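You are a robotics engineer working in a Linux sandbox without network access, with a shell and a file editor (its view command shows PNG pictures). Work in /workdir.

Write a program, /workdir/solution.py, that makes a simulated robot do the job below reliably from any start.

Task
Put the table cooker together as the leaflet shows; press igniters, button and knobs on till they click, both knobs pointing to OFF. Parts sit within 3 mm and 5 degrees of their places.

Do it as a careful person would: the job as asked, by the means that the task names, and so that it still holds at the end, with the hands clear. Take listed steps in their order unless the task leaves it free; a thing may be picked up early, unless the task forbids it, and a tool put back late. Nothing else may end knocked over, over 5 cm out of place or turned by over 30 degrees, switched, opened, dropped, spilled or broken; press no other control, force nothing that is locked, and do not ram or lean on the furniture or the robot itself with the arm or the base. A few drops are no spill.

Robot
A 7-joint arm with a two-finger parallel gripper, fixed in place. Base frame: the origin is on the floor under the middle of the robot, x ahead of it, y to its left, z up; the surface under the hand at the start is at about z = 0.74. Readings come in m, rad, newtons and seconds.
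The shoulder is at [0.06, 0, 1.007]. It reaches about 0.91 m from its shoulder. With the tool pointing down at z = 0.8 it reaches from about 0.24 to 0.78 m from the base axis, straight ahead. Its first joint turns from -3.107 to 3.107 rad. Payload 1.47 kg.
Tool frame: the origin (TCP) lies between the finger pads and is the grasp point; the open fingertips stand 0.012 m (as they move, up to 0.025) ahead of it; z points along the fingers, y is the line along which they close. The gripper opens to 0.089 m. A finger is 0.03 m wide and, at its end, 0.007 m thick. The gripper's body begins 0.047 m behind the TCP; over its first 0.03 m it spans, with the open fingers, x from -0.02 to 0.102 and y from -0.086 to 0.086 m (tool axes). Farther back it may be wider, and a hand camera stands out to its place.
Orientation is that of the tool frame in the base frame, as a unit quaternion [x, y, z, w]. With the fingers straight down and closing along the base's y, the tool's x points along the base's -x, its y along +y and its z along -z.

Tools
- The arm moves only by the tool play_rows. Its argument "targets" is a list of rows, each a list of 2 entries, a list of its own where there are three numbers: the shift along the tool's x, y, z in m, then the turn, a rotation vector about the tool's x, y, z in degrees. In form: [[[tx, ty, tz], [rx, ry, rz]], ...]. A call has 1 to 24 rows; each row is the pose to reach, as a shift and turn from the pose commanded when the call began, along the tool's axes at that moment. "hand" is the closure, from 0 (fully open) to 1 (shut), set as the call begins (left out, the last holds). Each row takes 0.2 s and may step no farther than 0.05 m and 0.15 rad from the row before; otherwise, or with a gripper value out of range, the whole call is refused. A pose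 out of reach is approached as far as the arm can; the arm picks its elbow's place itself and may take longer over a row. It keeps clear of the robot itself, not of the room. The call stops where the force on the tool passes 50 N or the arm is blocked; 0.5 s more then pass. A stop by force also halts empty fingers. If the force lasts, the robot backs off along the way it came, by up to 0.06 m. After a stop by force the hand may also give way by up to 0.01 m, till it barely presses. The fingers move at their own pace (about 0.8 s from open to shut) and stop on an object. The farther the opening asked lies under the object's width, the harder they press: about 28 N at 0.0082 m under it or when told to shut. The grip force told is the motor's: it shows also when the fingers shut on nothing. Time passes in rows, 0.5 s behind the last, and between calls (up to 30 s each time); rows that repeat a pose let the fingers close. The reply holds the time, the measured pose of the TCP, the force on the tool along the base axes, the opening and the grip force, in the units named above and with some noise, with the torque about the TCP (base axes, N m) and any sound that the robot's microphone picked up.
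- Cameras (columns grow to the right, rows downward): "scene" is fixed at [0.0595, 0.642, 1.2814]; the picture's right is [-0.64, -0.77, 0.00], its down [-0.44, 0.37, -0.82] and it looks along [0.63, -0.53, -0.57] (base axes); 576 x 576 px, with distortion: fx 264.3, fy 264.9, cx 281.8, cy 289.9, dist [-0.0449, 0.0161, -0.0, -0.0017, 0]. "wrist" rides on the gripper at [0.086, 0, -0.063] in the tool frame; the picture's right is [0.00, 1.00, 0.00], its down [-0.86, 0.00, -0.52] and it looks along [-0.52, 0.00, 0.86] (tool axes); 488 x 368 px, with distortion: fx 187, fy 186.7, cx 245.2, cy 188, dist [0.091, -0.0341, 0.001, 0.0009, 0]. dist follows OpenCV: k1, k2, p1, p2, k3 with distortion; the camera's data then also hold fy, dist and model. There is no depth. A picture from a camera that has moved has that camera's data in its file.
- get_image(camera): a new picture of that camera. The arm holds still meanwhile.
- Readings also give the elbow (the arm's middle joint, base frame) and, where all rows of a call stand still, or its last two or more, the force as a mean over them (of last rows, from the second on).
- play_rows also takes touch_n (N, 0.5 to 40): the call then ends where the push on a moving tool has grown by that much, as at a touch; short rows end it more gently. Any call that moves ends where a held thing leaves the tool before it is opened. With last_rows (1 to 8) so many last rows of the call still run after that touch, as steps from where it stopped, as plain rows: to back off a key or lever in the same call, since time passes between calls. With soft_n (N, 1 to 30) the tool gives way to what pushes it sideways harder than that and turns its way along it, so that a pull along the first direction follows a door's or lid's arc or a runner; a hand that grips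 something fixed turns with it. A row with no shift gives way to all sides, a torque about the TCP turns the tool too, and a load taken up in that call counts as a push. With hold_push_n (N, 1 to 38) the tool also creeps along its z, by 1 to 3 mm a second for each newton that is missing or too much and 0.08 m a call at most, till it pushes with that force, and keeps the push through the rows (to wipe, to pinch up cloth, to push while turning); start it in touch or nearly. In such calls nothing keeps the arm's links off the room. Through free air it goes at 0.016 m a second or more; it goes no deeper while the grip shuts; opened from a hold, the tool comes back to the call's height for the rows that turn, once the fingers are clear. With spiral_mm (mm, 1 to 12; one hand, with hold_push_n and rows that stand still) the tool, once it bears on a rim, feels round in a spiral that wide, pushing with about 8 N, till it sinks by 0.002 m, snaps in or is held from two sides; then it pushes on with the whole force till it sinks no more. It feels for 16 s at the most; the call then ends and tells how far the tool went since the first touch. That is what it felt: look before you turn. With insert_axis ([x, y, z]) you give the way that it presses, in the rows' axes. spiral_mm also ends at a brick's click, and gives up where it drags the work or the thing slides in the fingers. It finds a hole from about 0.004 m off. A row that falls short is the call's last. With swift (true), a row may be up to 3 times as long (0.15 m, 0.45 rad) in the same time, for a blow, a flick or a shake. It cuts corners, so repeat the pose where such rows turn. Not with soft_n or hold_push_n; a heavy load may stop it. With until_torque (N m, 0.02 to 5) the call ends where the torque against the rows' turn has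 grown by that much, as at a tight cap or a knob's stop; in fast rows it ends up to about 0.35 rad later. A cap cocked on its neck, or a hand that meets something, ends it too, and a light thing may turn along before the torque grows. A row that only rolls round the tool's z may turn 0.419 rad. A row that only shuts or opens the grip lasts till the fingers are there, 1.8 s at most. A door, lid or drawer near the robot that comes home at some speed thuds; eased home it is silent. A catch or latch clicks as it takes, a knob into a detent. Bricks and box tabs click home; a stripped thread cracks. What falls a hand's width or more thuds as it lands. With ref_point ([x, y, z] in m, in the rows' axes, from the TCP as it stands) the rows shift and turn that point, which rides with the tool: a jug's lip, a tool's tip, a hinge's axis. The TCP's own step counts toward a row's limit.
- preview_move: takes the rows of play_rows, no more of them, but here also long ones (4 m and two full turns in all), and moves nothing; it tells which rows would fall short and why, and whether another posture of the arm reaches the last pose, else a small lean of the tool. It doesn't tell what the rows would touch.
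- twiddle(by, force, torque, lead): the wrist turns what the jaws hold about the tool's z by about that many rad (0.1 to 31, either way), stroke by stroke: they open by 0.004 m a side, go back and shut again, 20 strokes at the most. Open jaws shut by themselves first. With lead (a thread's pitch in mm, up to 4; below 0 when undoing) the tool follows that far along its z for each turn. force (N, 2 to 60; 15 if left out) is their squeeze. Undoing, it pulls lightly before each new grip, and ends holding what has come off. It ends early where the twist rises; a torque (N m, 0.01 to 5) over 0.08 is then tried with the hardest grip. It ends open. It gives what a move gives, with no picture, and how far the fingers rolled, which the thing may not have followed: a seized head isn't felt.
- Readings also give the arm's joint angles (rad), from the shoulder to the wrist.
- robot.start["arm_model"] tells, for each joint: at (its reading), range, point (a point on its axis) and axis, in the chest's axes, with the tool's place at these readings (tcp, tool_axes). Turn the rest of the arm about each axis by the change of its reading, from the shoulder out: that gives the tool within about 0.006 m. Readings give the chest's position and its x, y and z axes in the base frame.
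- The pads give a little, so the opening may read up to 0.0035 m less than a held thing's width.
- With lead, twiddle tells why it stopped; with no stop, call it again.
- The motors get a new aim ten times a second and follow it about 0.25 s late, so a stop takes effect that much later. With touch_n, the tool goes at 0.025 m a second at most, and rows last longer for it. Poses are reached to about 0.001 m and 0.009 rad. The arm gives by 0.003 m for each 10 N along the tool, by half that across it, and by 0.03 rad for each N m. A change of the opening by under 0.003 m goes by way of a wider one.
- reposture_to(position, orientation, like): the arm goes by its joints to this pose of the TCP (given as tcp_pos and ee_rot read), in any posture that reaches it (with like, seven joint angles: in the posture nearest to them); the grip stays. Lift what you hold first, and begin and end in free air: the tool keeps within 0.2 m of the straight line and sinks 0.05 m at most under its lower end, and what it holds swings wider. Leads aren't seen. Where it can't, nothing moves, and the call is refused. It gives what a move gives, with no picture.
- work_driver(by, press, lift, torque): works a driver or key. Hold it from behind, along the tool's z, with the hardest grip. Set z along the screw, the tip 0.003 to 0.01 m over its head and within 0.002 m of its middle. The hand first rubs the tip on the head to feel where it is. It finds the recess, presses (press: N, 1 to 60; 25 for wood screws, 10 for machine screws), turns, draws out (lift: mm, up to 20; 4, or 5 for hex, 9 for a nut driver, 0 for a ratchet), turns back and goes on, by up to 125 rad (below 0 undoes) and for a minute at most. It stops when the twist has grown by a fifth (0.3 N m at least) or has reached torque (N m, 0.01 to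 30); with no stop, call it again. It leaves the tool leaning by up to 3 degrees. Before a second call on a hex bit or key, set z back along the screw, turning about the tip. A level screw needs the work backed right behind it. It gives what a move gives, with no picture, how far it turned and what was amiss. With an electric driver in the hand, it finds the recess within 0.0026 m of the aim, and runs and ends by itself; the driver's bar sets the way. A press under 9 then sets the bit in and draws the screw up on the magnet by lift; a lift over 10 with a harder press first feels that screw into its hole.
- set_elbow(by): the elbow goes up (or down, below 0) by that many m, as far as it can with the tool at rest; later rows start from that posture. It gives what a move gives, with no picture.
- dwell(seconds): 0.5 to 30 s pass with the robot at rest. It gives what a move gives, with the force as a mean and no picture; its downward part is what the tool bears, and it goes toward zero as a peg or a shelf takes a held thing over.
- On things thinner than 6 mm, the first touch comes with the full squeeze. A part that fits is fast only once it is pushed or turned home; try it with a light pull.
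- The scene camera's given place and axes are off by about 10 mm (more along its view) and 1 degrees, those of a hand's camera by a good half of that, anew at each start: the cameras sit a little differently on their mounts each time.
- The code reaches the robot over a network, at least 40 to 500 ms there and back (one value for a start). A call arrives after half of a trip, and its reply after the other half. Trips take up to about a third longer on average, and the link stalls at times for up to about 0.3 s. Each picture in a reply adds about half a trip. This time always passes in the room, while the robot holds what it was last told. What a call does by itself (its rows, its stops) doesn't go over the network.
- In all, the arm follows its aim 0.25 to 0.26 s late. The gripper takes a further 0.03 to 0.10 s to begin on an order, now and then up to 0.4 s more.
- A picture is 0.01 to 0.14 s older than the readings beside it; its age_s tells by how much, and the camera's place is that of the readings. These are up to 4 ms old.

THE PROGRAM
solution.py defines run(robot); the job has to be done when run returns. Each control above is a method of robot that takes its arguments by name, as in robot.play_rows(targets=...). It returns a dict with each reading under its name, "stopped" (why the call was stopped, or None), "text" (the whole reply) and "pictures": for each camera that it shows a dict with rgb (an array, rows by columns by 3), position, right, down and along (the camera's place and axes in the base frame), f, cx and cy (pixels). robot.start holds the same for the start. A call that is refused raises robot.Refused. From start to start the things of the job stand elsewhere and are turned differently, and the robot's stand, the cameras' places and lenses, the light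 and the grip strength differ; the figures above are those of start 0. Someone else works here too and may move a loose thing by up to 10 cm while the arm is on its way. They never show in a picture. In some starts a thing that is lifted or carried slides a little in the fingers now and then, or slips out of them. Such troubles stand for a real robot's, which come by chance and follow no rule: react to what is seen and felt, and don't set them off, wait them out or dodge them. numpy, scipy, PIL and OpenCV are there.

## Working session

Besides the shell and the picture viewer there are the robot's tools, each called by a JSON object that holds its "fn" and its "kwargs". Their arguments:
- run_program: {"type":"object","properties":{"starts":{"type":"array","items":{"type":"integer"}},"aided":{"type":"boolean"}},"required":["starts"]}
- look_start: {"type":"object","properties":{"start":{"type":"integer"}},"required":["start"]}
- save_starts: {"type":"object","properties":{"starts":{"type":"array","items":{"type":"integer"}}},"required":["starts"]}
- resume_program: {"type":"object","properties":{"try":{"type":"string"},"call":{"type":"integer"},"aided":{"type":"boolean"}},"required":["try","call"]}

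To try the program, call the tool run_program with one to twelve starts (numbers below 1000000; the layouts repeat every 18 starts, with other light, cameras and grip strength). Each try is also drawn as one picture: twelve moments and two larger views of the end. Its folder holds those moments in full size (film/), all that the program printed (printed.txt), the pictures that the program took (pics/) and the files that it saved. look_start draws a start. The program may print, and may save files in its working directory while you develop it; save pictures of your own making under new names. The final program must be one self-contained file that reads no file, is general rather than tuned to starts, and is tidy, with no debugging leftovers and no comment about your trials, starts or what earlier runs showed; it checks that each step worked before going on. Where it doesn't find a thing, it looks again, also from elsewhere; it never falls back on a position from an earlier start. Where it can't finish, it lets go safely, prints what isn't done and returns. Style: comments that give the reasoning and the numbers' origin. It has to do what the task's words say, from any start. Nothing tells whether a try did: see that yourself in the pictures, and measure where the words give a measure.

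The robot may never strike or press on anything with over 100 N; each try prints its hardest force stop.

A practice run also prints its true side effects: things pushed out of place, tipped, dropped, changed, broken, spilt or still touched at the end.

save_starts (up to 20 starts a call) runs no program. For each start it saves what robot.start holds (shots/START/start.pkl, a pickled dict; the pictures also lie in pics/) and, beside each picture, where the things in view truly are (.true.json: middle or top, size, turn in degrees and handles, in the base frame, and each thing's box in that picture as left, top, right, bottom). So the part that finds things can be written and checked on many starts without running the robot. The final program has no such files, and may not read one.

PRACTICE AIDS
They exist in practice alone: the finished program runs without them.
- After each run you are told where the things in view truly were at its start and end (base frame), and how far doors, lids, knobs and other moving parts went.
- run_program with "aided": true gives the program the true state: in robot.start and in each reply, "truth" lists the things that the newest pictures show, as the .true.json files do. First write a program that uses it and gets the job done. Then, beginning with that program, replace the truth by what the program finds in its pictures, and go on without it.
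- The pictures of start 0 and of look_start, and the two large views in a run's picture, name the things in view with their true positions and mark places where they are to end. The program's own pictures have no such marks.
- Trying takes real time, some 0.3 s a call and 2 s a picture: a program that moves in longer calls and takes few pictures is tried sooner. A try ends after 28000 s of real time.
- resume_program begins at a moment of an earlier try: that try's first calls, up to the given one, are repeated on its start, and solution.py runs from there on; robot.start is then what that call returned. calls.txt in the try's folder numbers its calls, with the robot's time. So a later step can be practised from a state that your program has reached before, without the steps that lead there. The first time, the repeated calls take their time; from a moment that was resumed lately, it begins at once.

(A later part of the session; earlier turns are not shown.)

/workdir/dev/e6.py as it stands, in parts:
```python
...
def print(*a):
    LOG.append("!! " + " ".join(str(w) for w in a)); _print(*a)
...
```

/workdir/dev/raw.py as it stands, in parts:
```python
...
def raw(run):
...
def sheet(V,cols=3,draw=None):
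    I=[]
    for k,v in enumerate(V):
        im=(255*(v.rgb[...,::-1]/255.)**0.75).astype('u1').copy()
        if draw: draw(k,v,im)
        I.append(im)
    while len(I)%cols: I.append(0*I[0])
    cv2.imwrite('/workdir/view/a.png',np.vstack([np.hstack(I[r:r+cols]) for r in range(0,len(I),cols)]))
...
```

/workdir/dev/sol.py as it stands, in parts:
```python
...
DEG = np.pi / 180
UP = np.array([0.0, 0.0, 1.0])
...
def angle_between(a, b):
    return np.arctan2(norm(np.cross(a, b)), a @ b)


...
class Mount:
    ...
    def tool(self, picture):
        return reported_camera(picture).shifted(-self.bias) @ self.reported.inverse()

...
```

```bash
cd /workdir/dev; cat src/h_grips.py src/g_parts.py
```

```text
# ------------------------------------------------------------- choosing a grip

HALF_FINGER, LEAST_PAD = 0.015, 2.5 * MM      # a spot lies at least so far within the pads
APPROACH_GAP, RELEASE_GAP = 5.5 * MM, 3 * MM  # between each open pad and the part
HOVER = 0.055                                 # from here the camera sees the part in the middle of its picture
TIGHT, ROOMY = 1.1 * MM, 4 * MM               # the hand is placed to about 1 mm
HALT_DROPS = 0, 1.5 * MM                      # a part that falls no farther stays upright
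LEANS = np.array([0, 10, -10, 20, -20, 30, -30, 40, -40, 48, -48, 56, -56, 64, -64]) * DEG


class Grip:
    """The tool's pose on a part (tool, in the part's frame), with the spot that the pads close on.
    The grips of one family differ only by a turn that leaves the part looking the same."""

    def __init__(self, tool, spot, width, cost=0.0, family=None, gap=APPROACH_GAP):
        self.tool, self.spot, self.width, self.cost, self.family = tool, spot, width, cost, family or self
        self.part, self.ready = tool.inverse(), self.opening(gap)
        self.margin = TIGHT if gap == APPROACH_GAP else 0  # a last resort goes by touch

    def opening(self, gap):
        return min(self.width + 2 * gap, OPEN)

    def slid(self, x):
        """This grip after the part has shifted by x[:3] and turned about the spot by x[3:], in tool axes."""
        spot = Pose(self.part(self.spot))
        return Grip((spot.varied(x) @ spot.inverse() @ self.part).inverse(), self.spot, self.width)


def pad_depth(lean, aside, depth):
    """How far behind the fingers' end a spot lies that is by aside off their middle, toward their lower
    corner, and by depth over that corner."""
    return (depth - (HALF_FINGER - aside) * abs(np.sin(lean))) / np.cos(lean)


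def pinch_pose(spot, closing, lean, aside, on_pad, width):
    """The tool that closes on the spot along the heading closing, leaned about that line."""
    R = hand_down(closing + np.pi / 2, lean * level(closing + np.pi))
    return Pose(spot - R @ [aside * np.sign(lean), 0, fingertip(width) - on_pad], R)


def standing_grips(part):
    for pinch, lean in itertools.product(part.kind.pinches, LEANS):
        aside = min(0.02 * abs(np.sin(lean)), 9 * MM)
        for closing, (rank, depth), flip in itertools.product(pinch.headings, enumerate(pinch.depths),
                                                              (0, np.pi) if pinch.spot[:2].any() else (0,)):
            spot, on_pad = spin(closing) @ pinch.spot, pad_depth(lean, aside, depth)
            if on_pad >= LEAST_PAD:
                family = pinch, lean, depth, flip, closing if part.kind is KNOB else 0
                yield Grip(pinch_pose(spot, closing + flip, lean, aside, on_pad, pinch.width), spot, pinch.width,
                           pinch.cost + 1.2 * abs(lean) + 0.1 * rank, family)


def lying_grips(part):
    """Grips across a part that lies on its side, with the fingers' corners at least 1.4 mm over the ground."""
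    barrel, along = part.kind.barrel, heading(part.pose.axis)
    for lean, side, aside, up in itertools.product(LEANS, SIDES, np.array([-8, 0, 8, 12.3]) * MM, (0.79, 0.65, 0.48)):
        spot = (barrel.z0 + up * (barrel.z1 - barrel.z0)) * UP
        on_pad = min(pad_depth(lean, aside, barrel.r1 - 1.4 * MM), 7 * MM)
        if on_pad >= LEAST_PAD and (lean or not aside):
            tool = pinch_pose(part.pose(spot), along + side * np.pi / 2, lean, aside, on_pad, 2 * barrel.r1)
            yield Grip(part.pose.inverse() @ tool, spot, 2 * barrel.r1, 0.5 * abs(lean) + 20 * abs(aside) + 1.4 * up)


def end_grips(part):
    """Grips on the top and the foot of a tipped part: a disc by its upper edge, any other on its axis."""
    kind, barrel, highest = part.kind, part.kind.barrel, heading(part.pose.R[2])
    low, high, off = (barrel.z0, barrel.z1, barrel.r1 - 4 * MM) if kind.disc else (0, kind.shape.height, 0)
    for side, swing, on_pad in itertools.product(SIDES, LEANS[:9], (5 * MM, 3 * MM)):
        out = level(highest + swing)
        spot, R = off * out + (low + high) / 2 * UP, np.column_stack([np.cross(side * UP, -out), side * UP, -out])
        yield Grip(Pose(spot + (fingertip(high - low) - on_pad) * out, R), spot, high - low,
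                   0.5 * abs(swing) - 50 * on_pad + (0.3 if kind.disc else 2.5))


def usual_grips(part):
    yield from lying_grips(part) if part.pose.lying else standing_grips(part)
    if part.pose.lying or part.kind.disc and part.pose.tilt > 35 * DEG:
        yield from end_grips(part)


def cramped_grips(part):
    """The usual grips with the fingers barely open, and with the part near either side of the pads."""
    for grip, shift in itertools.product(usual_grips(part), np.array([0, 4, -4, 8, -8, 12, -12]) * MM):
        tool, family = grip.tool @ Pose([shift, 0, 0]), (grip.family, shift)
        if abs(tool.local(grip.spot)[0]) <= HALF_FINGER - LEAST_PAD:
            for gap, cost in ((3 * MM, 0), (MM, 0.5)):
                yield Grip(tool, grip.spot, grip.width, grip.cost + cost + 20 * abs(shift), family, gap)


def rising(tool):
    """The way up that keeps a part between the pads."""
    return unit(UP - tool.R[:, 1] * tool.R[2, 1])


class Plan:
    """A grip and where it takes the part: to goal, or by drop over it if the fingers have no room there."""

    def __init__(self, grip, goal, drop):
        self.grip, self.goal, self.drop = grip, goal, drop


class Planner:
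    def __init__(self, mover):
        self.mover, self.arm, self.table = mover, mover.arm, mover.table

    def posture_cost(self, tool):
        """The camera is best kept off the robot's side, where the last joint runs out, and the arm well
        away from its full stretch and from singular postures."""
        lean = angle_between(tool.axis, -UP)
        if lean > 66 * DEG or not (self.mover.reaches(tool) and self.mover.reaches(tool.raised(HOVER))):
            return np.inf
        roll, spare, agility = abs(self.arm.roll(tool)), self.arm.spare_reach(tool), self.arm.agility(tool)
        return (0.04 * roll + 0.7 * max(roll - 2.2, 0) + 0.2 * lean + 12 * max(0.03 - spare, 0)
                + 13 * max(2 * STIFF - agility, 0))

    def least_room(self, tool, widths, part):
        room = np.inf
        for width in widths:
            room = min(room, self.mover.room(tool, width, [part])) if room >= 0 else room
        return room

    def pick_cost(self, part, grip):
        """What the lack of room costs, around the hand at the part and on its way down, and the lack of sight."""
        tool = part.pose @ grip.tool
        room = self.least_room(tool, (grip.ready, grip.width), part)
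        if room < grip.margin:
            return np.inf
        fingers = tool(hand_points(round(grip.ready / MM)))
        if any(part.clearance(fingers + height * rising(tool)) < grip.margin for height in (0, 0.006)):
            return np.inf
        for height, needed in zip((0.008, 0.025, HOVER), (TIGHT, ROOMY, 2 * ROOMY) if grip.margin else (0, 0, ROOMY)):
            if self.mover.room(tool.shifted(height * rising(tool)), grip.ready, [part]) < needed:
                return np.inf
        blind = not self.mover.in_sight(part.pose.p + 5 * MM * UP, tool.shifted(HOVER * rising(tool)))
        return 0.1 * max(ROOMY - room, 0) / MM + 0.4 * blind + (room < TIGHT)

    def best_place(self, part, grip, goals, drops):
        """The cost of the best of the goals for this grip, the tool's pose there and the least drop that
        leaves the fingers room."""
        widths, best, compared = (grip.opening(RELEASE_GAP), grip.width), (np.inf, None, 0), 0
        tools = [goal @ grip.tool for goal in goals]
        for posture, tool in sorted(zip(map(self.posture_cost, tools), tools), key=lambda option: option[0]):
            if posture >= best[0] - 0.03 or compared > 6:
                break
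            if (self.least_room(tool.raised(drops[-1]), widths, part) >= TIGHT
                    and self.mover.room(tool.raised(HOVER), widths[0], [part]) > 2 * ROOMY):
                rooms = ((self.least_room(tool.raised(drop), widths, part), drop) for drop in drops)
                room, drop = next(option for option in rooms if option[0] >= TIGHT)
                cost, compared = posture + 0.05 * (drop + max(ROOMY - room, 0)) / MM, compared + 1
                if cost < best[0]:
                    best = cost, tool, drop
        return best

    def ranked(self, part, grips, avoid):
        """The grips that the arm can reach, each with a first cost, the cheapest first.  Grips like those to
        avoid cost more."""
        options = []
        for grip in grips:
            tool = part.pose @ grip.tool
            tried = sum(angle_between(tool.R[:, 0], other.R[:, 0]) < 20 * DEG for other in avoid)
            options.append((grip.cost + self.posture_cost(tool) + 0.5 * tried, grip))
        return sorted((option for option in options if option[0] < np.inf), key=lambda option: option[0])

    def plan(self, part, options, pick_cost, goals, drops):
        """The cheapest of the options that takes the part to one of the goals, or None.  The search ends
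        where no further grip can do clearly better."""
        places, best = {}, (np.inf, None)
        for cost, grip in options:
            least = min([place[0] for place in places.values()], default=0)
            if cost + (least if best[1] else 0) >= best[0] - 0.05:
                break
            if cost + places.get(grip.family, [0])[0] < best[0]:
                cost += pick_cost(part, grip)
                if cost < best[0]:
                    if grip.family not in places:
                        places[grip.family] = self.best_place(part, grip, goals, drops)
                    more, tool, drop = places[grip.family]
                    if cost + more < best[0]:
                        best = cost + more, Plan(grip, tool @ grip.part, drop)
        return best[1]

    def targets(self, part, seat):
        """Where a part may be taken, the better places first: the goals, the drops and whether that is its seat.
        A lying part is first stood up and measured anew."""
        if not part.pose.lying:
            # A part that is let go early must already be 3 mm deep in its hole.
            drops = [0] if seat.clicks else spread(0, min(seat.entry - 3 * MM, 8 * MM), MM)
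            yield [self.table.cooker.pose @ Pose(seat.pose.p, spin(yaw)) for yaw in seat.yaws], drops, True
        for goals in self.halts(part):
            yield goals, HALT_DROPS, False

    def free_spots(self, part, count, reach=0.45):
        """Flat, empty places on the boards or beside the cooker, about so far from the shoulder."""
        points = self.table.cooker.pose(grid(0.15, 0.42, 0.02).reshape(-1, 3) - [0.02, 0, COOKER_HEIGHT])
        origins, axes = self.table.resting(points, part.shape.radius + 0.015)
        rims = np.min([self.table.resting(points + 0.03 * level(a), MM)[0][:, 2] for a in QUARTERS], 0)
        spots = []
        for origin in origins[(axes[:, 2] > 0.9999) & (rims > origins[:, 2] - MM)]:
            room = min(body.clearance(origin[None] + 0.01 * UP, 0.2) for body in self.table.screens(part))
            if room > part.shape.radius + 0.012:
                spots.append((abs(norm((origin - self.arm.shoulder)[:2]) - reach) - 2 * min(room, 0.11), origin))
        chosen = []
        for _, origin in sorted(spots, key=lambda spot: spot[0]):
            if len(chosen) < count and all(norm(origin - other) > 0.05 for other in chosen):
                chosen.append(origin)
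        return chosen

    def ledges(self, part):
        """Places along the sides of the cooker's top, where the corner of a leaning finger can hang over."""
        spots = [self.table.cooker.pose(np.array([x, side * (0.164 - part.kind.foot), 0]))
                 for x in (-0.08, -0.05) for side in SIDES]
        return [spot for spot in spots if self.table.clearance(spot[None] + 0.025 * UP, [part]) > 0.02]

    def halts(self, part):
        """Sets of poses on free places, the better ones first: upright; so steep that the part still falls on its
        foot; or on its side with its top toward the robot, so that a hand that leans outward can stand it up."""
        shape, along = part.shape, heading(part.pose.axis)

        def resting(spot, tilt, yaw):
            R = spin(yaw - along) @ align(part.pose.axis, turn(tilt * level(along + np.pi / 2)) @ UP) @ part.pose.R
            lowest = min(tube.z0 * np.cos(tilt) - tube.r1 * np.sin(tilt) for tube in part.kind.round_shape.solids)
            return Pose(spot - lowest * UP - shape.height / 2 * R[:, 2] * [1, 1, 0], R)

        spots = self.free_spots(part, 4) + (self.ledges(part) if part.pose.lying else [])
        yield [resting(spot, 0, yaw) for spot in spots for yaw in ALL_ROUND[::2]]
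        steep = 0.72 * np.arctan2(shape.radius, shape.height / 2)  # at the full angle it would balance on its rim
        if part.pose.tilt > 35 * DEG and part.kind is not IGNITER:
            yield [resting(spot, steep, yaw) for spot in spots[:4] for yaw in ALL_ROUND[::2]]
        if part.pose.lying:  # the leaning hand's wrist needs room, so these places lie farther out
            goals = [resting(spot, np.pi / 2, self.arm.bearing(spot) + np.pi + yaw)
                     for spot in self.free_spots(part, 8, 0.6) for yaw in np.array([0, 40, -40]) * DEG]
            yield [goal for goal in goals if self.can_stand_up(Part(part.kind, goal))] or goals

    def can_stand_up(self, part):
        """Whether a lying part can be gripped from within 35 degrees of its top."""
        return any(angle_between(grip.tool.axis, -UP) < 35 * DEG and self.posture_cost(part.pose @ grip.tool) < 1
                   and self.pick_cost(part, grip) < 1 for grip in lying_grips(part))

    def plan_move(self, part, seat, avoid):
        """The next move for a part, and whether that takes it to its seat.  Where the leaflet leaves no
        room at all, the hand may brush the outer 12 or 24 mm of the light sheet, which then slides a little."""
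        leaflet = self.table.leaflet
        halves = (210, 198, 186) if leaflet and leaflet.clearance(part.middle[None], 0.1) < 0.1 else (210,)
        for grips, half in itertools.product((usual_grips, cramped_grips), halves):
            if leaflet:
                leaflet.shape = leaflet_shape(half)
            options, pick_cost = self.ranked(part, grips(part), avoid), lru_cache(maxsize=None)(self.pick_cost)
            for goals, drops, direct in self.targets(part, seat):
                if plan := self.plan(part, options, pick_cost, goals, drops):
                    return plan, direct
        raise Hopeless(f"there is no room to grip the {part.kind.name}")

    def plan_put_away(self, part, grip):
        """A free place for a part that is held in this way, or None."""
        for goals in self.halts(part):
            _, tool, drop = self.best_place(part, grip, goals, spread(0, 6 * MM, 2 * MM))
            if tool:
                return Plan(grip, tool @ grip.part, drop)
        return None


# ------------------------------------------------------------ finding the parts

PLAUSIBLE, SURE = 0.27, 0.45  # a true part scores from 0.35 up, shadows and the table's rim mostly under 0.25


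def best_views(views, point, screens, count):
    """The views that show the point nearest and most from above."""
    def nearness(view):
        return unit(view.camera.p - point)[2] / norm(view.camera.p - point)

    views = sorted(views, key=nearness, reverse=True)[:count + 3]
    merits = np.array([nearness(view) * view.sees(point + grid(0.012, 0.012, 0.024), screens).mean() for view in views])
    return [views[i] for i in np.argsort(-merits)[:count] if merits[i] > 0.45 * merits.max()]


def colour_match(kind, pose, views, table, screens):
    """How much of the part's face has the right colour, from 0 to 1; highlights may spoil half of it.
    The table around the part tells how deep a shadow lies on it."""
    around = pose(kind.shape.height / 2 * UP) + (kind.shape.radius + 7 * MM) * level(ALL_ROUND)
    around[:, 2] = table.heights(around, []) + MM
    matches = []
    for view in views:
        own, ground = (sample(view.shades, view.project(points))[view.sees(points, hiding) > 0] for points, hiding
                       in ((kind.coloured(pose), screens), (around, [*screens, Body(kind.shape, pose)])))
        matches += list(table.likeness(own, kind.colour, table.light(ground)))
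    return np.percentile(matches, 65) if matches else 0.0


def fallen_poses(kind, area, table, screens):
    """For each attitude in which a fallen part may rest, its origins and axes when it is let down on the
    points of the area's grid.  It stays tilted only on uneven ground; elsewhere the origin is not a number."""
    gap = norm(area[1, 0] - area[0, 0])
    rim = int(np.hypot(kind.shape.radius, kind.shape.height) / gap) + 1
    wider = np.pad(area, ((rim, rim), (rim, rim), (0, 0)), "reflect", reflect_type="odd")
    ground = table.heights(wider.reshape(-1, 3), screens).reshape(wider.shape[:2])
    size = 2 * int(kind.shape.radius / gap) + 3
    even = (ndimage.maximum_filter(ground, size) == ndimage.minimum_filter(ground, size))[rim:-rim, rim:-rim]
    steps = np.array([area[1, 0] - area[0, 0], area[0, 1] - area[0, 0]]).T / gap ** 2
    middle = kind.shape.height / 2 * UP
    for tilt, count in [(0, 1), (9, 6), (18, 10), (28, 12)] + [(42, 16), (58, 20), (74, 20), (90, 24)] * kind.small:
        for yaw in np.arange(count) * 2 * np.pi / count:
            R = turn(tilt * DEG * level(yaw))
            # A disc on its edge may be wedged in a gap that the grid is too coarse for, so it counts as thinner.
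            squeeze = [1, 1, 0.4 if kind.disc and tilt > 60 else 1]
            points, z = (kind.round_shape.surface - middle) * squeeze @ R.T, np.zeros(area.shape[:2])
            for (i, j), low in zip(np.round(points @ steps).astype(int) + rim, points[:, 2]):
                z = np.maximum(z, ground[i:i + z.shape[0], j:j + z.shape[1]] - low)
            z[even & (tilt % 90 > 0)] = np.nan
            origins = np.column_stack([area.reshape(-1, 3)[:, :2], z.ravel()]) - R @ middle
            yield origins, np.tile(R[:, 2], (len(origins), 1))


def edge_map(kind, origins, axes, tiles, table):
    """How well the edges fit a part of this kind at each of these origins and axes.  Within a tile,
    those with nearly the same axis and height share one outline."""
    scores = np.zeros(len(origins))
    keys = np.round(np.column_stack([axes[:, :2] / 0.09, (origins[:, 2] - table.z) / 0.03])) @ [1, 100, 10000]
    for members, views in tiles:
        for key in np.unique(keys[members][np.isfinite(keys[members])]):
            group = members[keys[members] == key]
            R = align(UP, axes[group].mean(0))
            face = origins[group, None] + kind.coloured(Pose(R=R))[::len(kind.face) // 4]
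            group = group[table.likeness(sample(views[0].shades, views[0].project(face)), kind.colour).max(1) > 0.12]
            if len(group):
                pose = Pose(origins[group].mean(0), R)
                match, seen = np.sum([edge_scores(kind.round_shape, pose, view, origins[group] - pose.p, (), 50)
                                      for view in views], 0)
                scores[group] = match / (seen + 0.4)
    return scores


def rests_flat(kind, pose, table, screens):
    """Whether the ground under the part's middle is the highest under it, and it rests on that ground.
    A pan support needs even ground under all of its feet."""
    middle = pose(kind.shape.height / 2 * UP)
    inner, outer = (table.heights(middle + r * level(ALL_ROUND), screens)
                    for r in (0.35 * kind.foot, kind.foot + 2 * MM))
    lowest = pose(kind.shape.surface)[:, 2].min()
    return ((outer if kind is SUPPORT else inner).min() > max(inner.max(), outer.max()) - 0.1 * MM
            and abs(lowest - inner.max()) < 2.5 * MM and abs(wrap(pose.tilt, np.pi / 2)) < 3 * DEG)


def laid_flat(kind, pose, table, screens):
    """A lying part's pose, made level and let down to the ground under its middle."""
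    middle = pose(kind.shape.height / 2 * UP)
    middle[2] = table.heights(middle[None], screens)[0] + kind.shape.radius
    R = align(pose.axis, level(heading(pose.axis))) @ pose.R
    return Pose(middle - kind.shape.height / 2 * R[:, 2], R)


def fit_part(kind, pose, views, table, screens):
    """The part with its pose refined.  Its score tells how well the edges and the colour agree."""
    def refine(pose, flat):
        sway = 0.002 if flat or kind is IGNITER and not pose.lying else min(0.12, 3 * MM / kind.foot)
        spreads = [0.004, 0.004, 0.0002 if flat else 0.002, sway, sway, 0.1 if kind.period or pose.lying else 1e-5]
        return fit_pose(kind.shape, pose, views, spreads, (3, 2, 1.5, 1), screens)

    pose, shares = refine(pose, rests_flat(kind, pose, table, screens))
    if kind is KNOB and mark_contrast(pose, views) < 0:
        pose = Pose(pose.p, pose.R @ spin(np.pi))
    if pose.lying:
        flat = False
        if abs(pose.tilt - np.pi / 2) < 20 * DEG:
            # An igniter's axis is only 5 mm over the ground, and pictures may tell its height no better.
            level_fit = refine(laid_flat(kind, pose, table, screens), True)
            flat = level_fit[1][:, 0].mean() > shares[:, 0].mean() - (0.2 if kind is IGNITER else 0.05)
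            pose, shares = level_fit if flat else (pose, shares)
        # A round part's outline is much the same from both ends; its marks tell which is the top.
        other = refine(Pose(pose((kind.barrel.z0 + kind.barrel.z1) * UP), pose.R @ turn([np.pi, 0, 0])), flat)
        if (groove_contrast(pose, views) if kind is IGNITER else port_contrast(kind, pose, views) if kind in CROWNS
                else shares[:, 0].mean() - other[1][:, 0].mean()) < 0:
            pose, shares = other
    share = shares[:, 0] @ shares[:, 1] / (shares[:, 1].sum() + 0.2)
    return Part(kind, pose, views, share * colour_match(kind, pose, views, table, screens) ** 0.5)


def line_contrast(line, aside, views):
    """How much brighter a line of points shows than its neighbours to both sides, summed over the views."""
    total = 0.0
    for view in views:
        middle, left, right = (sample(view.shades, view.project(line + k * aside))[:, 0].mean() for k in (0, 1, -1))
        total += (middle - (left + right) / 2) * view.sees(line).min()
    return total


def mark_contrast(pose, views):
    """How much better a white line shows on the half of the knob's bar along its x than on the other."""
    line = np.linspace([4, 0, 20.6], [12, 0, 20.6], 9) * MM
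    return sum(half * line_contrast(pose(line * [half, 1, 1]), 3.5 * MM * pose.R[:, 1], views) for half in SIDES)


def groove_contrast(pose, views):
    """How much better the dark groove round a lying igniter shows 11.2 mm from its foot than as far from its top."""
    total = 0.0
    for view in views:
        across = unit(np.cross(pose.axis, view.camera.p - pose.p))
        arc = 5.1 * MM * level(spread(-0.5, 0.5, 0.25))[:, :2] @ [np.cross(across, pose.axis), across]
        for sign, z in ((-1, 11.2), (1, 6.6)):
            total += sign * line_contrast(pose(z * MM * UP) + arc, 2 * MM * pose.axis, [view])
    return total


def port_contrast(kind, pose, views):
    """How much rougher a flame crown's rim shows near its top, where the ports are cut, than near its foot."""
    total = 0.0
    for view in views:
        arc = kind.barrel.r1 * level(heading(pose.local(view.camera.p)) + spread(-0.7, 0.7, 0.04))
        for sign, z in ((1, 9.3), (-1, 2.6)):
            shades = sample(view.shades, view.project(pose(arc + z * MM * UP)))[:, 0]
            total += sign * np.abs(shades - ndimage.gaussian_filter1d(shades, 2)).mean() * view.sees(pose(arc)).min()
    return total


def sightings(kinds, views, table, area, screens, spare=3, fallen=False):
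    """Likely parts of these kinds on the area's grid, the best first.  None of them run into each other.
    They stand on the table or on a board; if fallen, they may lie on anything and in any way."""
    points = area.reshape(-1, 3)
    vacant = np.arange(len(points))
    if not fallen:
        vacant = vacant[np.all([body.shape.distance(body.pose.local(points)) > 0.003 for body in table.fixtures], 0)]
    tops = np.column_stack([points[:, :2], table.heights(points, [table.cooker]) + 0.015])
    keys = np.floor(points[vacant, :2] / 0.06) @ [1, 100]
    tiles = [vacant[keys == key] for key in np.unique(keys)]
    tiles = [(members, best_views(views, tops[members].mean(0), table.fixtures, 2 + fallen)) for members in tiles]
    found = []
    for kind in kinds:
        peaks = []
        for origins, axes in fallen_poses(kind, area, table, screens) if fallen else [table.resting(points, kind.foot)]:
            scores = edge_map(kind, origins, axes, [tile for tile in tiles if tile[1]], table)
            best = (scores == ndimage.maximum_filter(scores.reshape(area.shape[:2]), 7).ravel()) & (scores > 0.12)
            peaks += zip(scores[best], origins[best], axes[best])
        # The kinds come by size.  What clearly is a larger part is not searched for smaller ones.
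        taken = screens + [part for part in found if part.score > 0.4 and part.shape.radius > 1.5 * kind.shape.radius]
        hopefuls = []
        for score, origin, axis in sorted(peaks, key=lambda peak: -peak[0]):
            part = Part(kind, Pose(origin, align(UP, axis)))
            if len(hopefuls) < 20 + 20 * fallen and (fallen or not any(part.overlaps(other) for other in taken)):
                part.views = best_views(views, part.middle, table.fixtures, 4)
                if part.views:
                    part.score = score * colour_match(kind, part.pose, part.views, table, screens) ** 0.5
                    hopefuls.append(part)
        for part in sorted(hopefuls, key=lambda part: -part.score)[:kind.count + spare]:
            if kind.period:
                turns = turns_about(part.pose.axis, kind.period / 2 / DEG, 4 if kind is SUPPORT else 12)
                part.pose = best_match(kind.shape, part.pose, part.views, grid(2 * MM, 2 * MM, MM), turns, screens)[0]
            found.append(fit_part(kind, part.pose, part.views, table, screens))
    chosen = []
    for part in sorted(found, key=lambda part: -part.score):
        if part.score > PLAUSIBLE and not any(part.overlaps(other) for other in ([] if fallen else screens) + chosen):
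            chosen.append(part)
    return chosen
```

```bash
cd /workdir/runs/021_start102; cat printed.txt; ls; ls pics | wc -l; tail -40 calls.txt | cut -c1-220
```

```text
right drip ring: it slipped out of the fingers
large burner body: it slipped out of the fingers
large burner body: each look showed it differently
large burner body: each look showed it differently
large burner body: the robot refused a move (it found no way there; nothing moved)
large burner body: the robot refused a move (it found no way there; nothing moved)
large burner body: the robot refused a move (it found no way there; nothing moved)
large burner body: the robot refused a move (it found no way there; nothing moved)
large burner body: the robot refused a move (it found no way there; nothing moved)
large burner body: the robot refused a move (it found no way there; nothing moved)
Stopping: 10 attempts at the large burner body have failed
Not done: large burner body, small burner body, large flame crown, small flame crown, large flame cap, small flame cap, left pan support, right pan support, left gas knob, right gas knob, spark button.
calls.txt
film
film.png
pics
printed.txt
solution.py
134
214 514.7 s play_rows
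215 515.1 s get_image
216 531.7 s play_rows
217 532.1 s get_image
218 543.9 s set_elbow
219 547.0 s play_rows
220 547.4 s get_image
221 562.6 s play_rows
222 562.9 s get_image
223 575.4 s play_rows
224 575.8 s get_image
225 591.7 s play_rows
226 592.0 s get_image
227 605.4 s play_rows
228 605.7 s get_image
229 621.2 s play_rows
230 621.5 s get_image
231 634.6 s play_rows
232 634.9 s get_image
233 637.1 s play_rows
234 639.6 s play_rows
235 640.6 s play_rows
236 642.6 s play_rows
237 644.1 s play_rows
238 645.4 s play_rows
239 651.9 s play_rows
240 654.3 s play_rows
241 654.6 s get_image
242 661.8 s play_rows
243 663.6 s play_rows
244 668.1 s play_rows
245 672.8 s play_rows
246 677.6 s play_rows
247 682.5 s play_rows
248 687.4 s play_rows
249 696.0 s play_rows
250 697.3 s play_rows
251 698.8 s play_rows
252 700.1 s play_rows
253 702.3 s play_rows
```

View /workdir/runs/021_start102/film.png

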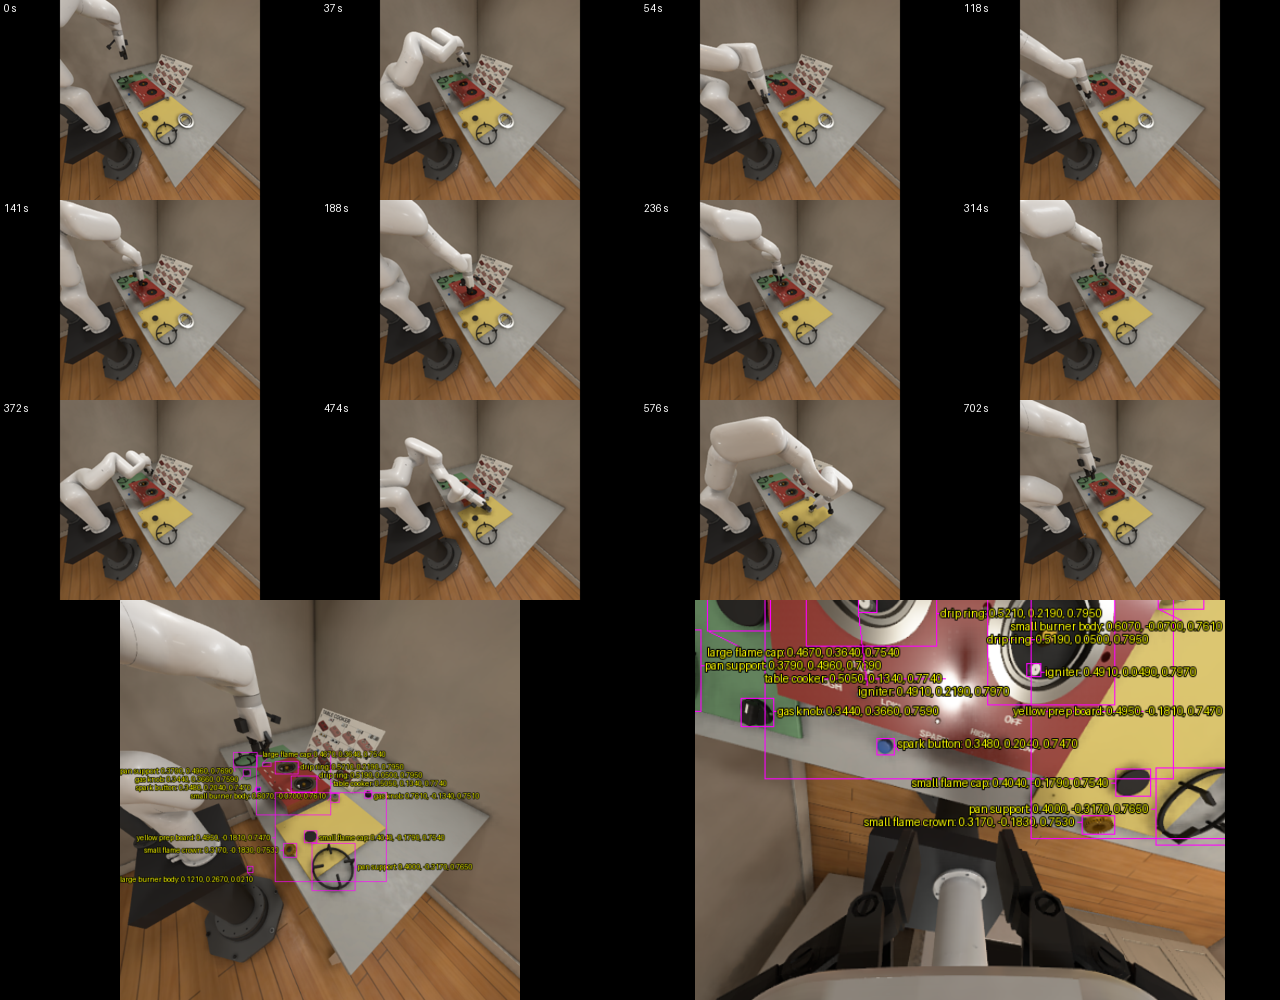

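```bash
cd /workdir/dev; cat raw.py; cat rec.py; cat e6.py; cat mk.py; cat ed.py; sed -n 150,215p ../runs/021_start102/calls.txt | tr '\n' ';'
```

```text
from sol import *
import pickle, glob, json, os
from PIL import Image
def raw(run):
    folder='/workdir/runs/'+run
    start=pickle.load(open('/workdir/shots/%s/start.pkl'%run.split('start')[1],'rb')); mount=Mount(start)
    views={}
    for f in sorted(glob.glob(folder+'/pics/*.png')):
        pic=json.load(open(f[:-3]+'json')); pic['rgb']=np.array(Image.open(f).convert('RGB')); n=os.path.basename(f)[:-4]
        if 'scene' in n: views[n]=View(pic)
        else:
            t=mount.tool(pic)
            views[n]=View(pic,mount,dict(tcp_pos=t.p,ee_rot=Rotation.from_matrix(t.R).as_quat(),width=0.089))
    return start,mount,views
def sheet(V,cols=3,draw=None):
    I=[]
    for k,v in enumerate(V):
        im=(255*(v.rgb[...,::-1]/255.)**0.75).astype('u1').copy()
        if draw: draw(k,v,im)
        I.append(im)
    while len(I)%cols: I.append(0*I[0])
    cv2.imwrite('/workdir/view/a.png',np.vstack([np.hstack(I[r:r+cols]) for r in range(0,len(I),cols)]))
def dots(im,v,shape,pose,c=(0,255,0)):
    for p in v.project(pose(seen_edges(shape,pose,v,())[0])): cv2.circle(im,tuple(np.round(p).astype(int).tolist()),0,c,-1)
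def rawsetup(run):
    start,mount,views=raw(run); folder='/workdir/runs/'+run
    W=[v for k,v in views.items() if 'wrist' in k]; far=[views['000_scene'],W[0]]
    table=Table(); cache=folder+'/raw.pkl'
    if os.path.exists(cache): mount.reported,mount.bias,mount.error,cooker,L,table.grey,B=pickle.load(open(cache,'rb'))
    else:
        cooker=calibrate(mount,W[1:7],spot_cooker(far,0.8)[0])
        for v in W: v.update()
        table.cooker=Body(COOKER,cooker); table.z=cooker.p[2]-COOKER_HEIGHT
        table.leaflet=Body(LEAFLET,spot_leaflet(far+W[1:7],cooker)); fit_leaflet(W[1:16],table); L=table.leaflet.pose
        table.grey=table_grey(W[7:16],table); B=[b.pose for b in find_boards(W[7:16],table)]
        pickle.dump((mount.reported,mount.bias,mount.error,cooker,L,table.grey,B),open(cache,'wb'))
    for v in W: v.update()
    table.cooker=Body(COOKER,cooker); table.frame=cooker; table.z=cooker.p[2]-COOKER_HEIGHT
    table.leaflet=Body(LEAFLET,L); table.boards=[Body(BOARD,b) for b in B]
    return start,mount,W[1:],table
def crops(V,p,size=40,zoom=4,cols=6,draw=None):
    I=[]
    for k,v in V:
        u=v.project(np.array(p))
        if not v.within(u) or v.camera.local(np.array(p))[2]<0: continue
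        im=(255*(v.rgb[...,::-1]/255.)**0.75).astype('u1')
        im=cv2.resize(cv2.getRectSubPix(im,(2*size,2*size),tuple(u.tolist())),None,fx=zoom,fy=zoom,interpolation=cv2.INTER_CUBIC)
        cv2.putText(im,str(k),(5,20),0,0.6,(255,0,255),2); I.append(im)
    while len(I)%cols: I.append(0*I[0])
    cv2.imwrite('/workdir/view/a.png',np.vstack([np.hstack(I[r:r+cols]) for r in range(0,len(I),cols)]))
import pickle, time as _time
_look, _scene = Arm.look, Arm.look_scene
REC = []
def _keep(view, arm):
    r = {k: arm.reply[k] for k in ("tcp_pos", "ee_rot", "width", "time_s") if k in arm.reply}
    REC.append(dict(picture=view.picture, reply=r, wrist=view.mount is not None, tag=TAG[0], rgb=view.rgb))
    return view
TAG = [""]
Arm.look = lambda self: _keep(_look(self), self)
Arm.look_scene = lambda self: _keep(_scene(self), self)
class Spy:
    def __init__(self, robot):
        self.r, self.start, self.Refused, self.truth, self.calls, self.states = robot, robot.start, robot.Refused, [], 0, []
    def __getattr__(self, name):
        def call(**kw):
            out = getattr(self.r, name)(**kw); self.calls += 1
            self.states.append((self.calls, name, len(kw.get('targets', ())), dict(kw), {k: out.get(k) for k in ('time_s', 'tcp_pos', 'ee_rot', 'joint angles', 'elbow', 'ft_force', 'width', 'stopped', 'heard')}))
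            if out.get("truth"): self.truth.append((len(REC), out["truth"]))
            return out
        return call
_play = Arm.play
def _play2(self, poses, **options):
    try:
        return _play(self, poses, **options)
    finally:
        r = self.reply
        if r.get("heard") and "snap" not in str(r["heard"]): log("heard", r["heard"])
        if r.get("would fall short") or "short by" in r["text"]: log("short:", r["text"][max(r["text"].find("short by") - 90, 0):][:130].replace("\n", " "))
        if r["stopped"] and not options.get("touch_n") and not options.get("spiral_mm"): log("stop:", r["stopped"])
Arm.play = _play2
import traceback
LOG = []
def log(*words):
    s = " ".join(str(w) for w in words); LOG.append(f"[{SPY[0].calls} p{len(REC)} t{JOB[0].arm.reply['time_s']:.0f}] " + s)
    if not str(words[0])[0].islower() or " " in str(words[0]): TAG[0] = str(words[0])[:28]
SPY, JOB = [None], [None]
_print = print
def print(*a):
    LOG.append("!! " + " ".join(str(w) for w in a)); _print(*a)
_init = Job.__init__
def _init2(self, robot):
    _init(self, robot); JOB[0] = self
Job.__init__ = _init2
_run = run
def run(robot):
    robot = SPY[0] = Spy(robot); t0 = _time.time()
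    try:
        _run(robot)
    except BaseException:
        LOG.append(traceback.format_exc()); _print(traceback.format_exc()[-700:])
    finally:
        pickle.dump(dict(start=robot.start, rec=REC, truth=robot.truth, states=robot.states), open("rec.pkl", "wb"))
        open("log.txt", "w").write("\n".join(LOG) + "\n")
        _print("calls", robot.calls, "time", JOB[0].arm.reply["time_s"], round(_time.time() - t0), "cpu", round(_time.process_time()))
import glob,sys,re
s=''.join(open(f).read() for f in sorted(glob.glob('/workdir/dev/src/*.py')))
open('/workdir/dev/sol.py','w').write(s+'\n\ndef log(*words):\n    print("  ", *words)\n')
clean=''.join(l for l in s.splitlines(True) if not re.match(r'\s*log\(',l))
open('/workdir/dev/clean.py','w').write(clean)
if len(sys.argv)>1:
    open('/workdir/solution.py','w').write(clean if sys.argv[1]=='-' else s+'\n\n'+''.join(open('/workdir/dev/'+f).read() for f in sys.argv[1:]))
def sub(f,a,b,n=1):
    f='/workdir/dev/src/'+f; s=open(f).read(); assert s.count(a)==n,(f,a,s.count(a)); open(f,'w').write(s.replace(a,b))
def cut(f,a,b,new):
    f='/workdir/dev/src/'+f; s=open(f).read(); assert s.count(a)==1,(a,s.count(a)); i=s.index(a); j=s.index(b,i) if b else len(s); open(f,'w').write(s[:i]+new+s[j:])
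150 347.7 s play_rows;151 351.4 s play_rows;152 351.7 s get_image;153 353.5 s play_rows;154 354.5 s play_rows;155 355.5 s play_rows;156 357.8 s play_rows;157 359.1 s play_rows;158 360.6 s play_rows;159 361.8 s play_rows;160 362.1 s get_image;161 367.4 s play_rows;162 367.7 s get_image;163 369.6 s play_rows;164 372.0 s play_rows;165 373.1 s play_rows;166 374.1 s play_rows;167 375.2 s play_rows;168 376.2 s play_rows;169 378.0 s play_rows;170 379.5 s play_rows;171 381.6 s play_rows;172 383.3 s play_rows;173 386.3 s play_rows;174 386.6 s get_image;175 389.5 s set_elbow;176 392.7 s play_rows;177 393.0 s get_image;178 397.4 s play_rows;179 397.8 s get_image;180 423.1 s play_rows;181 423.5 s get_image;182 425.4 s play_rows;183 425.7 s get_image;184 428.6 s play_rows;185 429.0 s get_image;186 440.1 s set_elbow;187 442.1 s play_rows;188 442.6 s get_image;189 444.6 s play_rows;190 445.6 s play_rows;191 446.7 s play_rows;192 449.1 s play_rows;193 450.2 s play_rows;194 451.3 s play_rows;195 452.8 s play_rows;196 454.3 s play_rows;197 455.5 s play_rows;198 462.6 s play_rows;199 466.3 s play_rows;200 466.6 s get_image;201 469.1 s play_rows;202 473.4 s play_rows;203 474.6 s play_rows;204 476.0 s play_rows;205 477.3 s play_rows;206 480.2 s play_rows;207 484.5 s reposture_to;208 487.6 s play_rows;209 487.9 s get_image;210 491.4 s play_rows;211 491.7 s get_image;212 495.4 s play_rows;213 495.8 s get_image;214 514.7 s play_rows;215 515.1 s get_image;
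```

```bash
cd /workdir/dev; export OMP_NUM_THREADS=1 OPENBLAS_NUM_THREADS=1; python3 mk.py; ls ../runs/021_start102/pics | grep png | tr '\n' ' '; grep -n get_image ../runs/021_start102/calls.txt | awk '{print NR":"$1}' | sed 's/:[0-9]*:/:/' | tr '\n' ' '; cat > /tmp/a1.py <<'E'
from raw import *
start,mount,views=raw('021_start102')
W=[(k,v) for k,v in views.items() if 'wrist' in k]
for i,(k,v) in enumerate(W): 
    if i>=30: print(i,k,np.round(v.tool.p,3),round(angle_between(v.tool.axis,-UP)/DEG))
E
PYTHONPATH=. python3 /tmp/a1.py
```

```text
000_scene.png 000_wrist.png 002_wrist.png 005_wrist.png 007_wrist.png 010_wrist.png 012_wrist.png 015_wrist.png 019_wrist.png 023_wrist.png 025_wrist.png 028_wrist.png 030_wrist.png 033_wrist.png 035_wrist.png 038_wrist.png 040_wrist.png 043_wrist.png 045_wrist.png 049_wrist.png 052_wrist.png 063_wrist.png 074_wrist.png 077_wrist.png 079_wrist.png 081_wrist.png 084_wrist.png 095_wrist.png 104_wrist.png 107_wrist.png 117_wrist.png 128_wrist.png 130_wrist.png 134_wrist.png 136_wrist.png 140_wrist.png 151_wrist.png 154_wrist.png 156_wrist.png 159_wrist.png 161_wrist.png 163_wrist.png 166_wrist.png 179_wrist.png 187_wrist.png 189_wrist.png 202_wrist.png 206_wrist.png 208_wrist.png 211_wrist.png 213_wrist.png 215_wrist.png 218_wrist.png 231_wrist.png 241_wrist.png 243_wrist.png 245_wrist.png 248_wrist.png 250_wrist.png 254_wrist.png 256_wrist.png 259_wrist.png 261_wrist.png 263_wrist.png 266_wrist.png 268_wrist.png 278_wrist.png 1:2 2:4 3:6 4:8 5:10 6:12 7:15 8:18 9:20 10:22 11:24 12:26 13:28 14:30 15:32 16:34 17:36 18:39 19:41 20:50 21:60 22:62 23:64 24:66 25:68 26:78 27:86 28:88 29:97 30:107 31:109 32:112 33:114 34:117 35:127 36:130 37:132 38:134 39:136 40:138 41:140 42:152 43:160 44:162 45:174 46:177 47:179 48:181 49:183 50:185 51:188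 52:200 53:209 54:211 55:213 56:215 57:217 58:220 59:222 60:224 61:226 62:228 63:230 64:232 65:241 Traceback (most recent call last):
  File "/tmp/a1.py", line 1, in <module>
    from raw import *
  File "/workdir/dev/raw.py", line 1, in <module>
    from sol import *
  File "/workdir/dev/sol.py", line 15, in <module>
    import cv2
ModuleNotFoundError: No module named 'cv2'
```

```bash
cd /workdir/dev; echo $PYTHONPATH; export OMP_NUM_THREADS=1 OPENBLAS_NUM_THREADS=1; PYTHONPATH=.:$PYTHONPATH python3 /tmp/a1.py
```

```text
30 128_wrist [0.496 0.256 0.88 ] 1
31 130_wrist [0.604 0.52  0.796] 58
32 134_wrist [0.552 0.514 0.829] 15
33 136_wrist [0.557 0.567 0.793] 57
34 140_wrist [0.644 0.555 0.841] 34
35 151_wrist [0.574 0.391 0.908] 0
36 154_wrist [0.484 0.287 0.919] 15
37 156_wrist [0.621 0.331 0.907] 0
38 159_wrist [0.518 0.232 0.909] 0
39 161_wrist [0.427 0.175 0.915] 15
40 163_wrist [0.533 0.211 0.907] 0
41 166_wrist [0.573 0.465 0.835] 1
42 179_wrist [0.508 0.09  0.854] 0
43 187_wrist [0.506 0.091 0.88 ] 1
44 189_wrist [0.725 0.437 0.834] 30
45 202_wrist [0.673 0.333 0.85 ] 45
46 206_wrist [0.637 0.382 0.893] 15
47 208_wrist [0.62  0.496 0.851] 45
48 211_wrist [0.638 0.388 0.788] 30
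49 213_wrist [0.647 0.394 0.811] 15
50 215_wrist [0.623 0.44  0.786] 30
51 218_wrist [0.718 0.439 0.834] 30
52 231_wrist [ 0.517 -0.172  0.826] 55
53 241_wrist [ 0.521 -0.188  0.82 ] 0
54 243_wrist [ 0.438 -0.15   0.821] 15
55 245_wrist [ 0.528 -0.179  0.823] 0
56 248_wrist [ 0.546 -0.21   0.835] 30
57 250_wrist [ 0.536 -0.183  0.832] 30
58 254_wrist [ 0.545 -0.21   0.835] 30
59 256_wrist [ 0.538 -0.181  0.833] 30
60 259_wrist [ 0.544 -0.211  0.834] 30
61 261_wrist [ 0.537 -0.181  0.835] 30
62 263_wrist [ 0.545 -0.211  0.834] 30
63 266_wrist [ 0.537 -0.181  0.833] 30
64 268_wrist [ 0.545 -0.21   0.835] 30
65 278_wrist [0.439 0.269 0.863] 60
```

```bash
cd /workdir/dev; export OMP_NUM_THREADS=1 OPENBLAS_NUM_THREADS=1; cat > /tmp/a1.py <<'E'
from raw import *
start,mount,views=raw('021_start102')
W=[v for k,v in views.items() if 'wrist' in k]
idx=[44,45,46,48,49,51,52,53,54]
sheet([W[i] for i in idx],3,lambda k,v,im: cv2.putText(im,str(idx[k]),(5,20),0,0.6,(255,0,255),2))
E
PYTHONPATH=.:$PYTHONPATH python3 /tmp/a1.py
```

```text
(no output)
```

View /workdir/view/a.png

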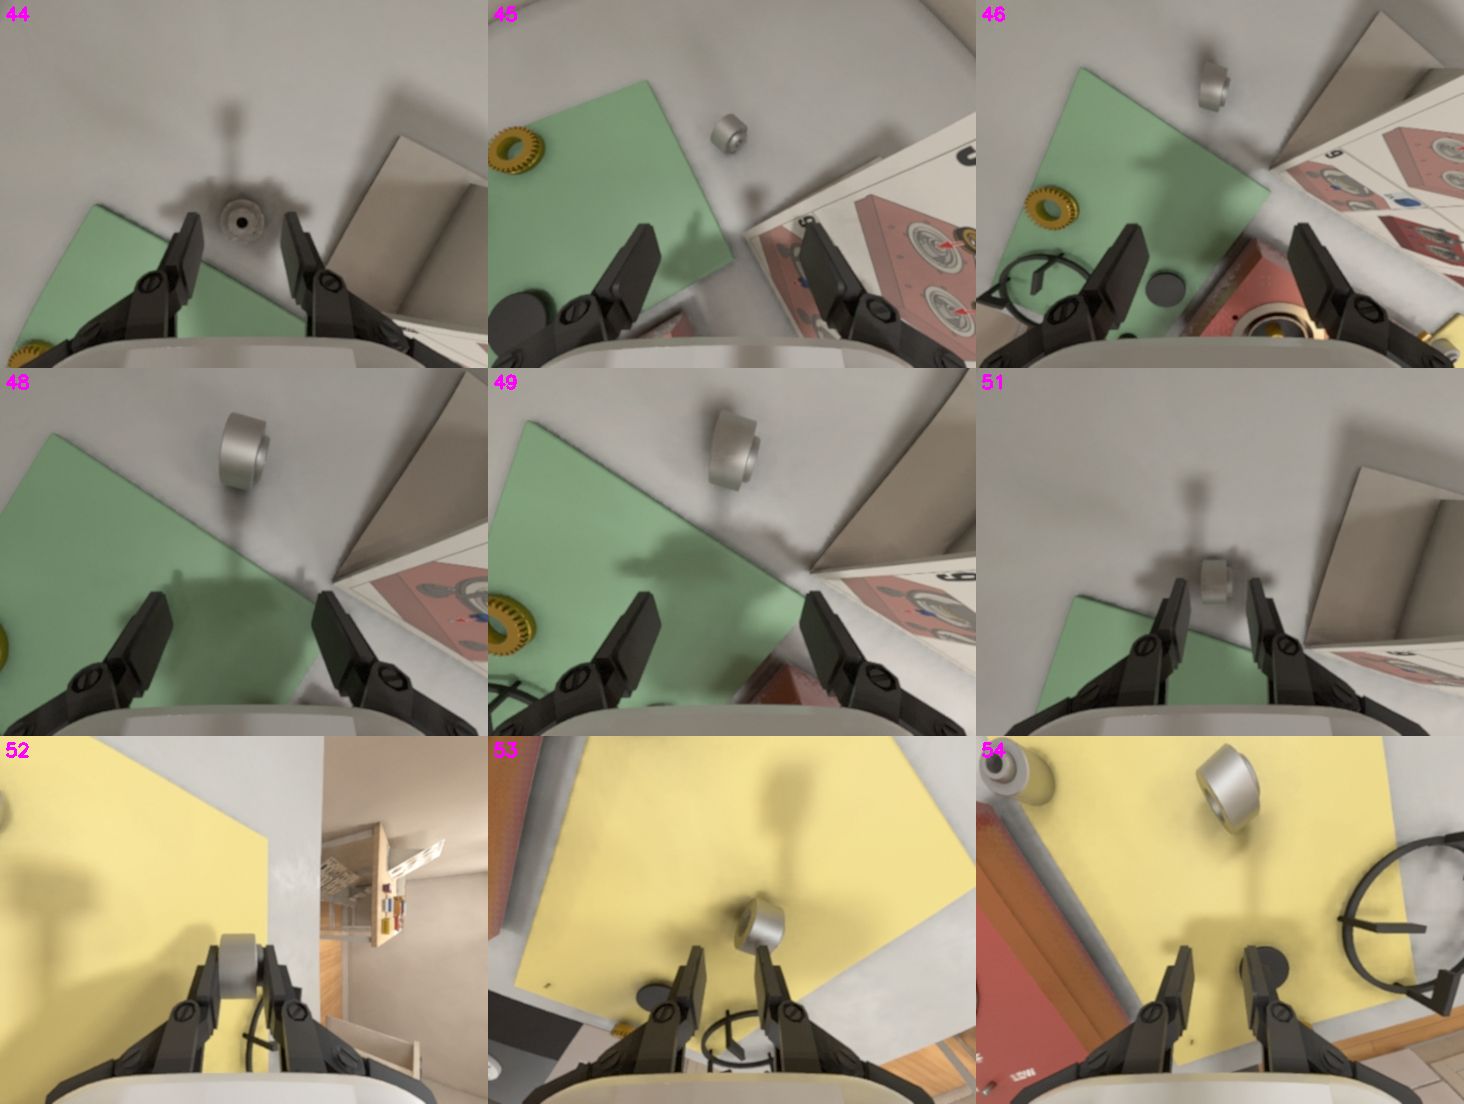

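```bash
cd /workdir/dev; export OMP_NUM_THREADS=1 OPENBLAS_NUM_THREADS=1; sed -i 's/idx=.*/idx=[55,56,57,58,59,62,63,64,65]/' /tmp/a1.py
PYTHONPATH=.:$PYTHONPATH python3 /tmp/a1.py
```

```text
(no output)
```

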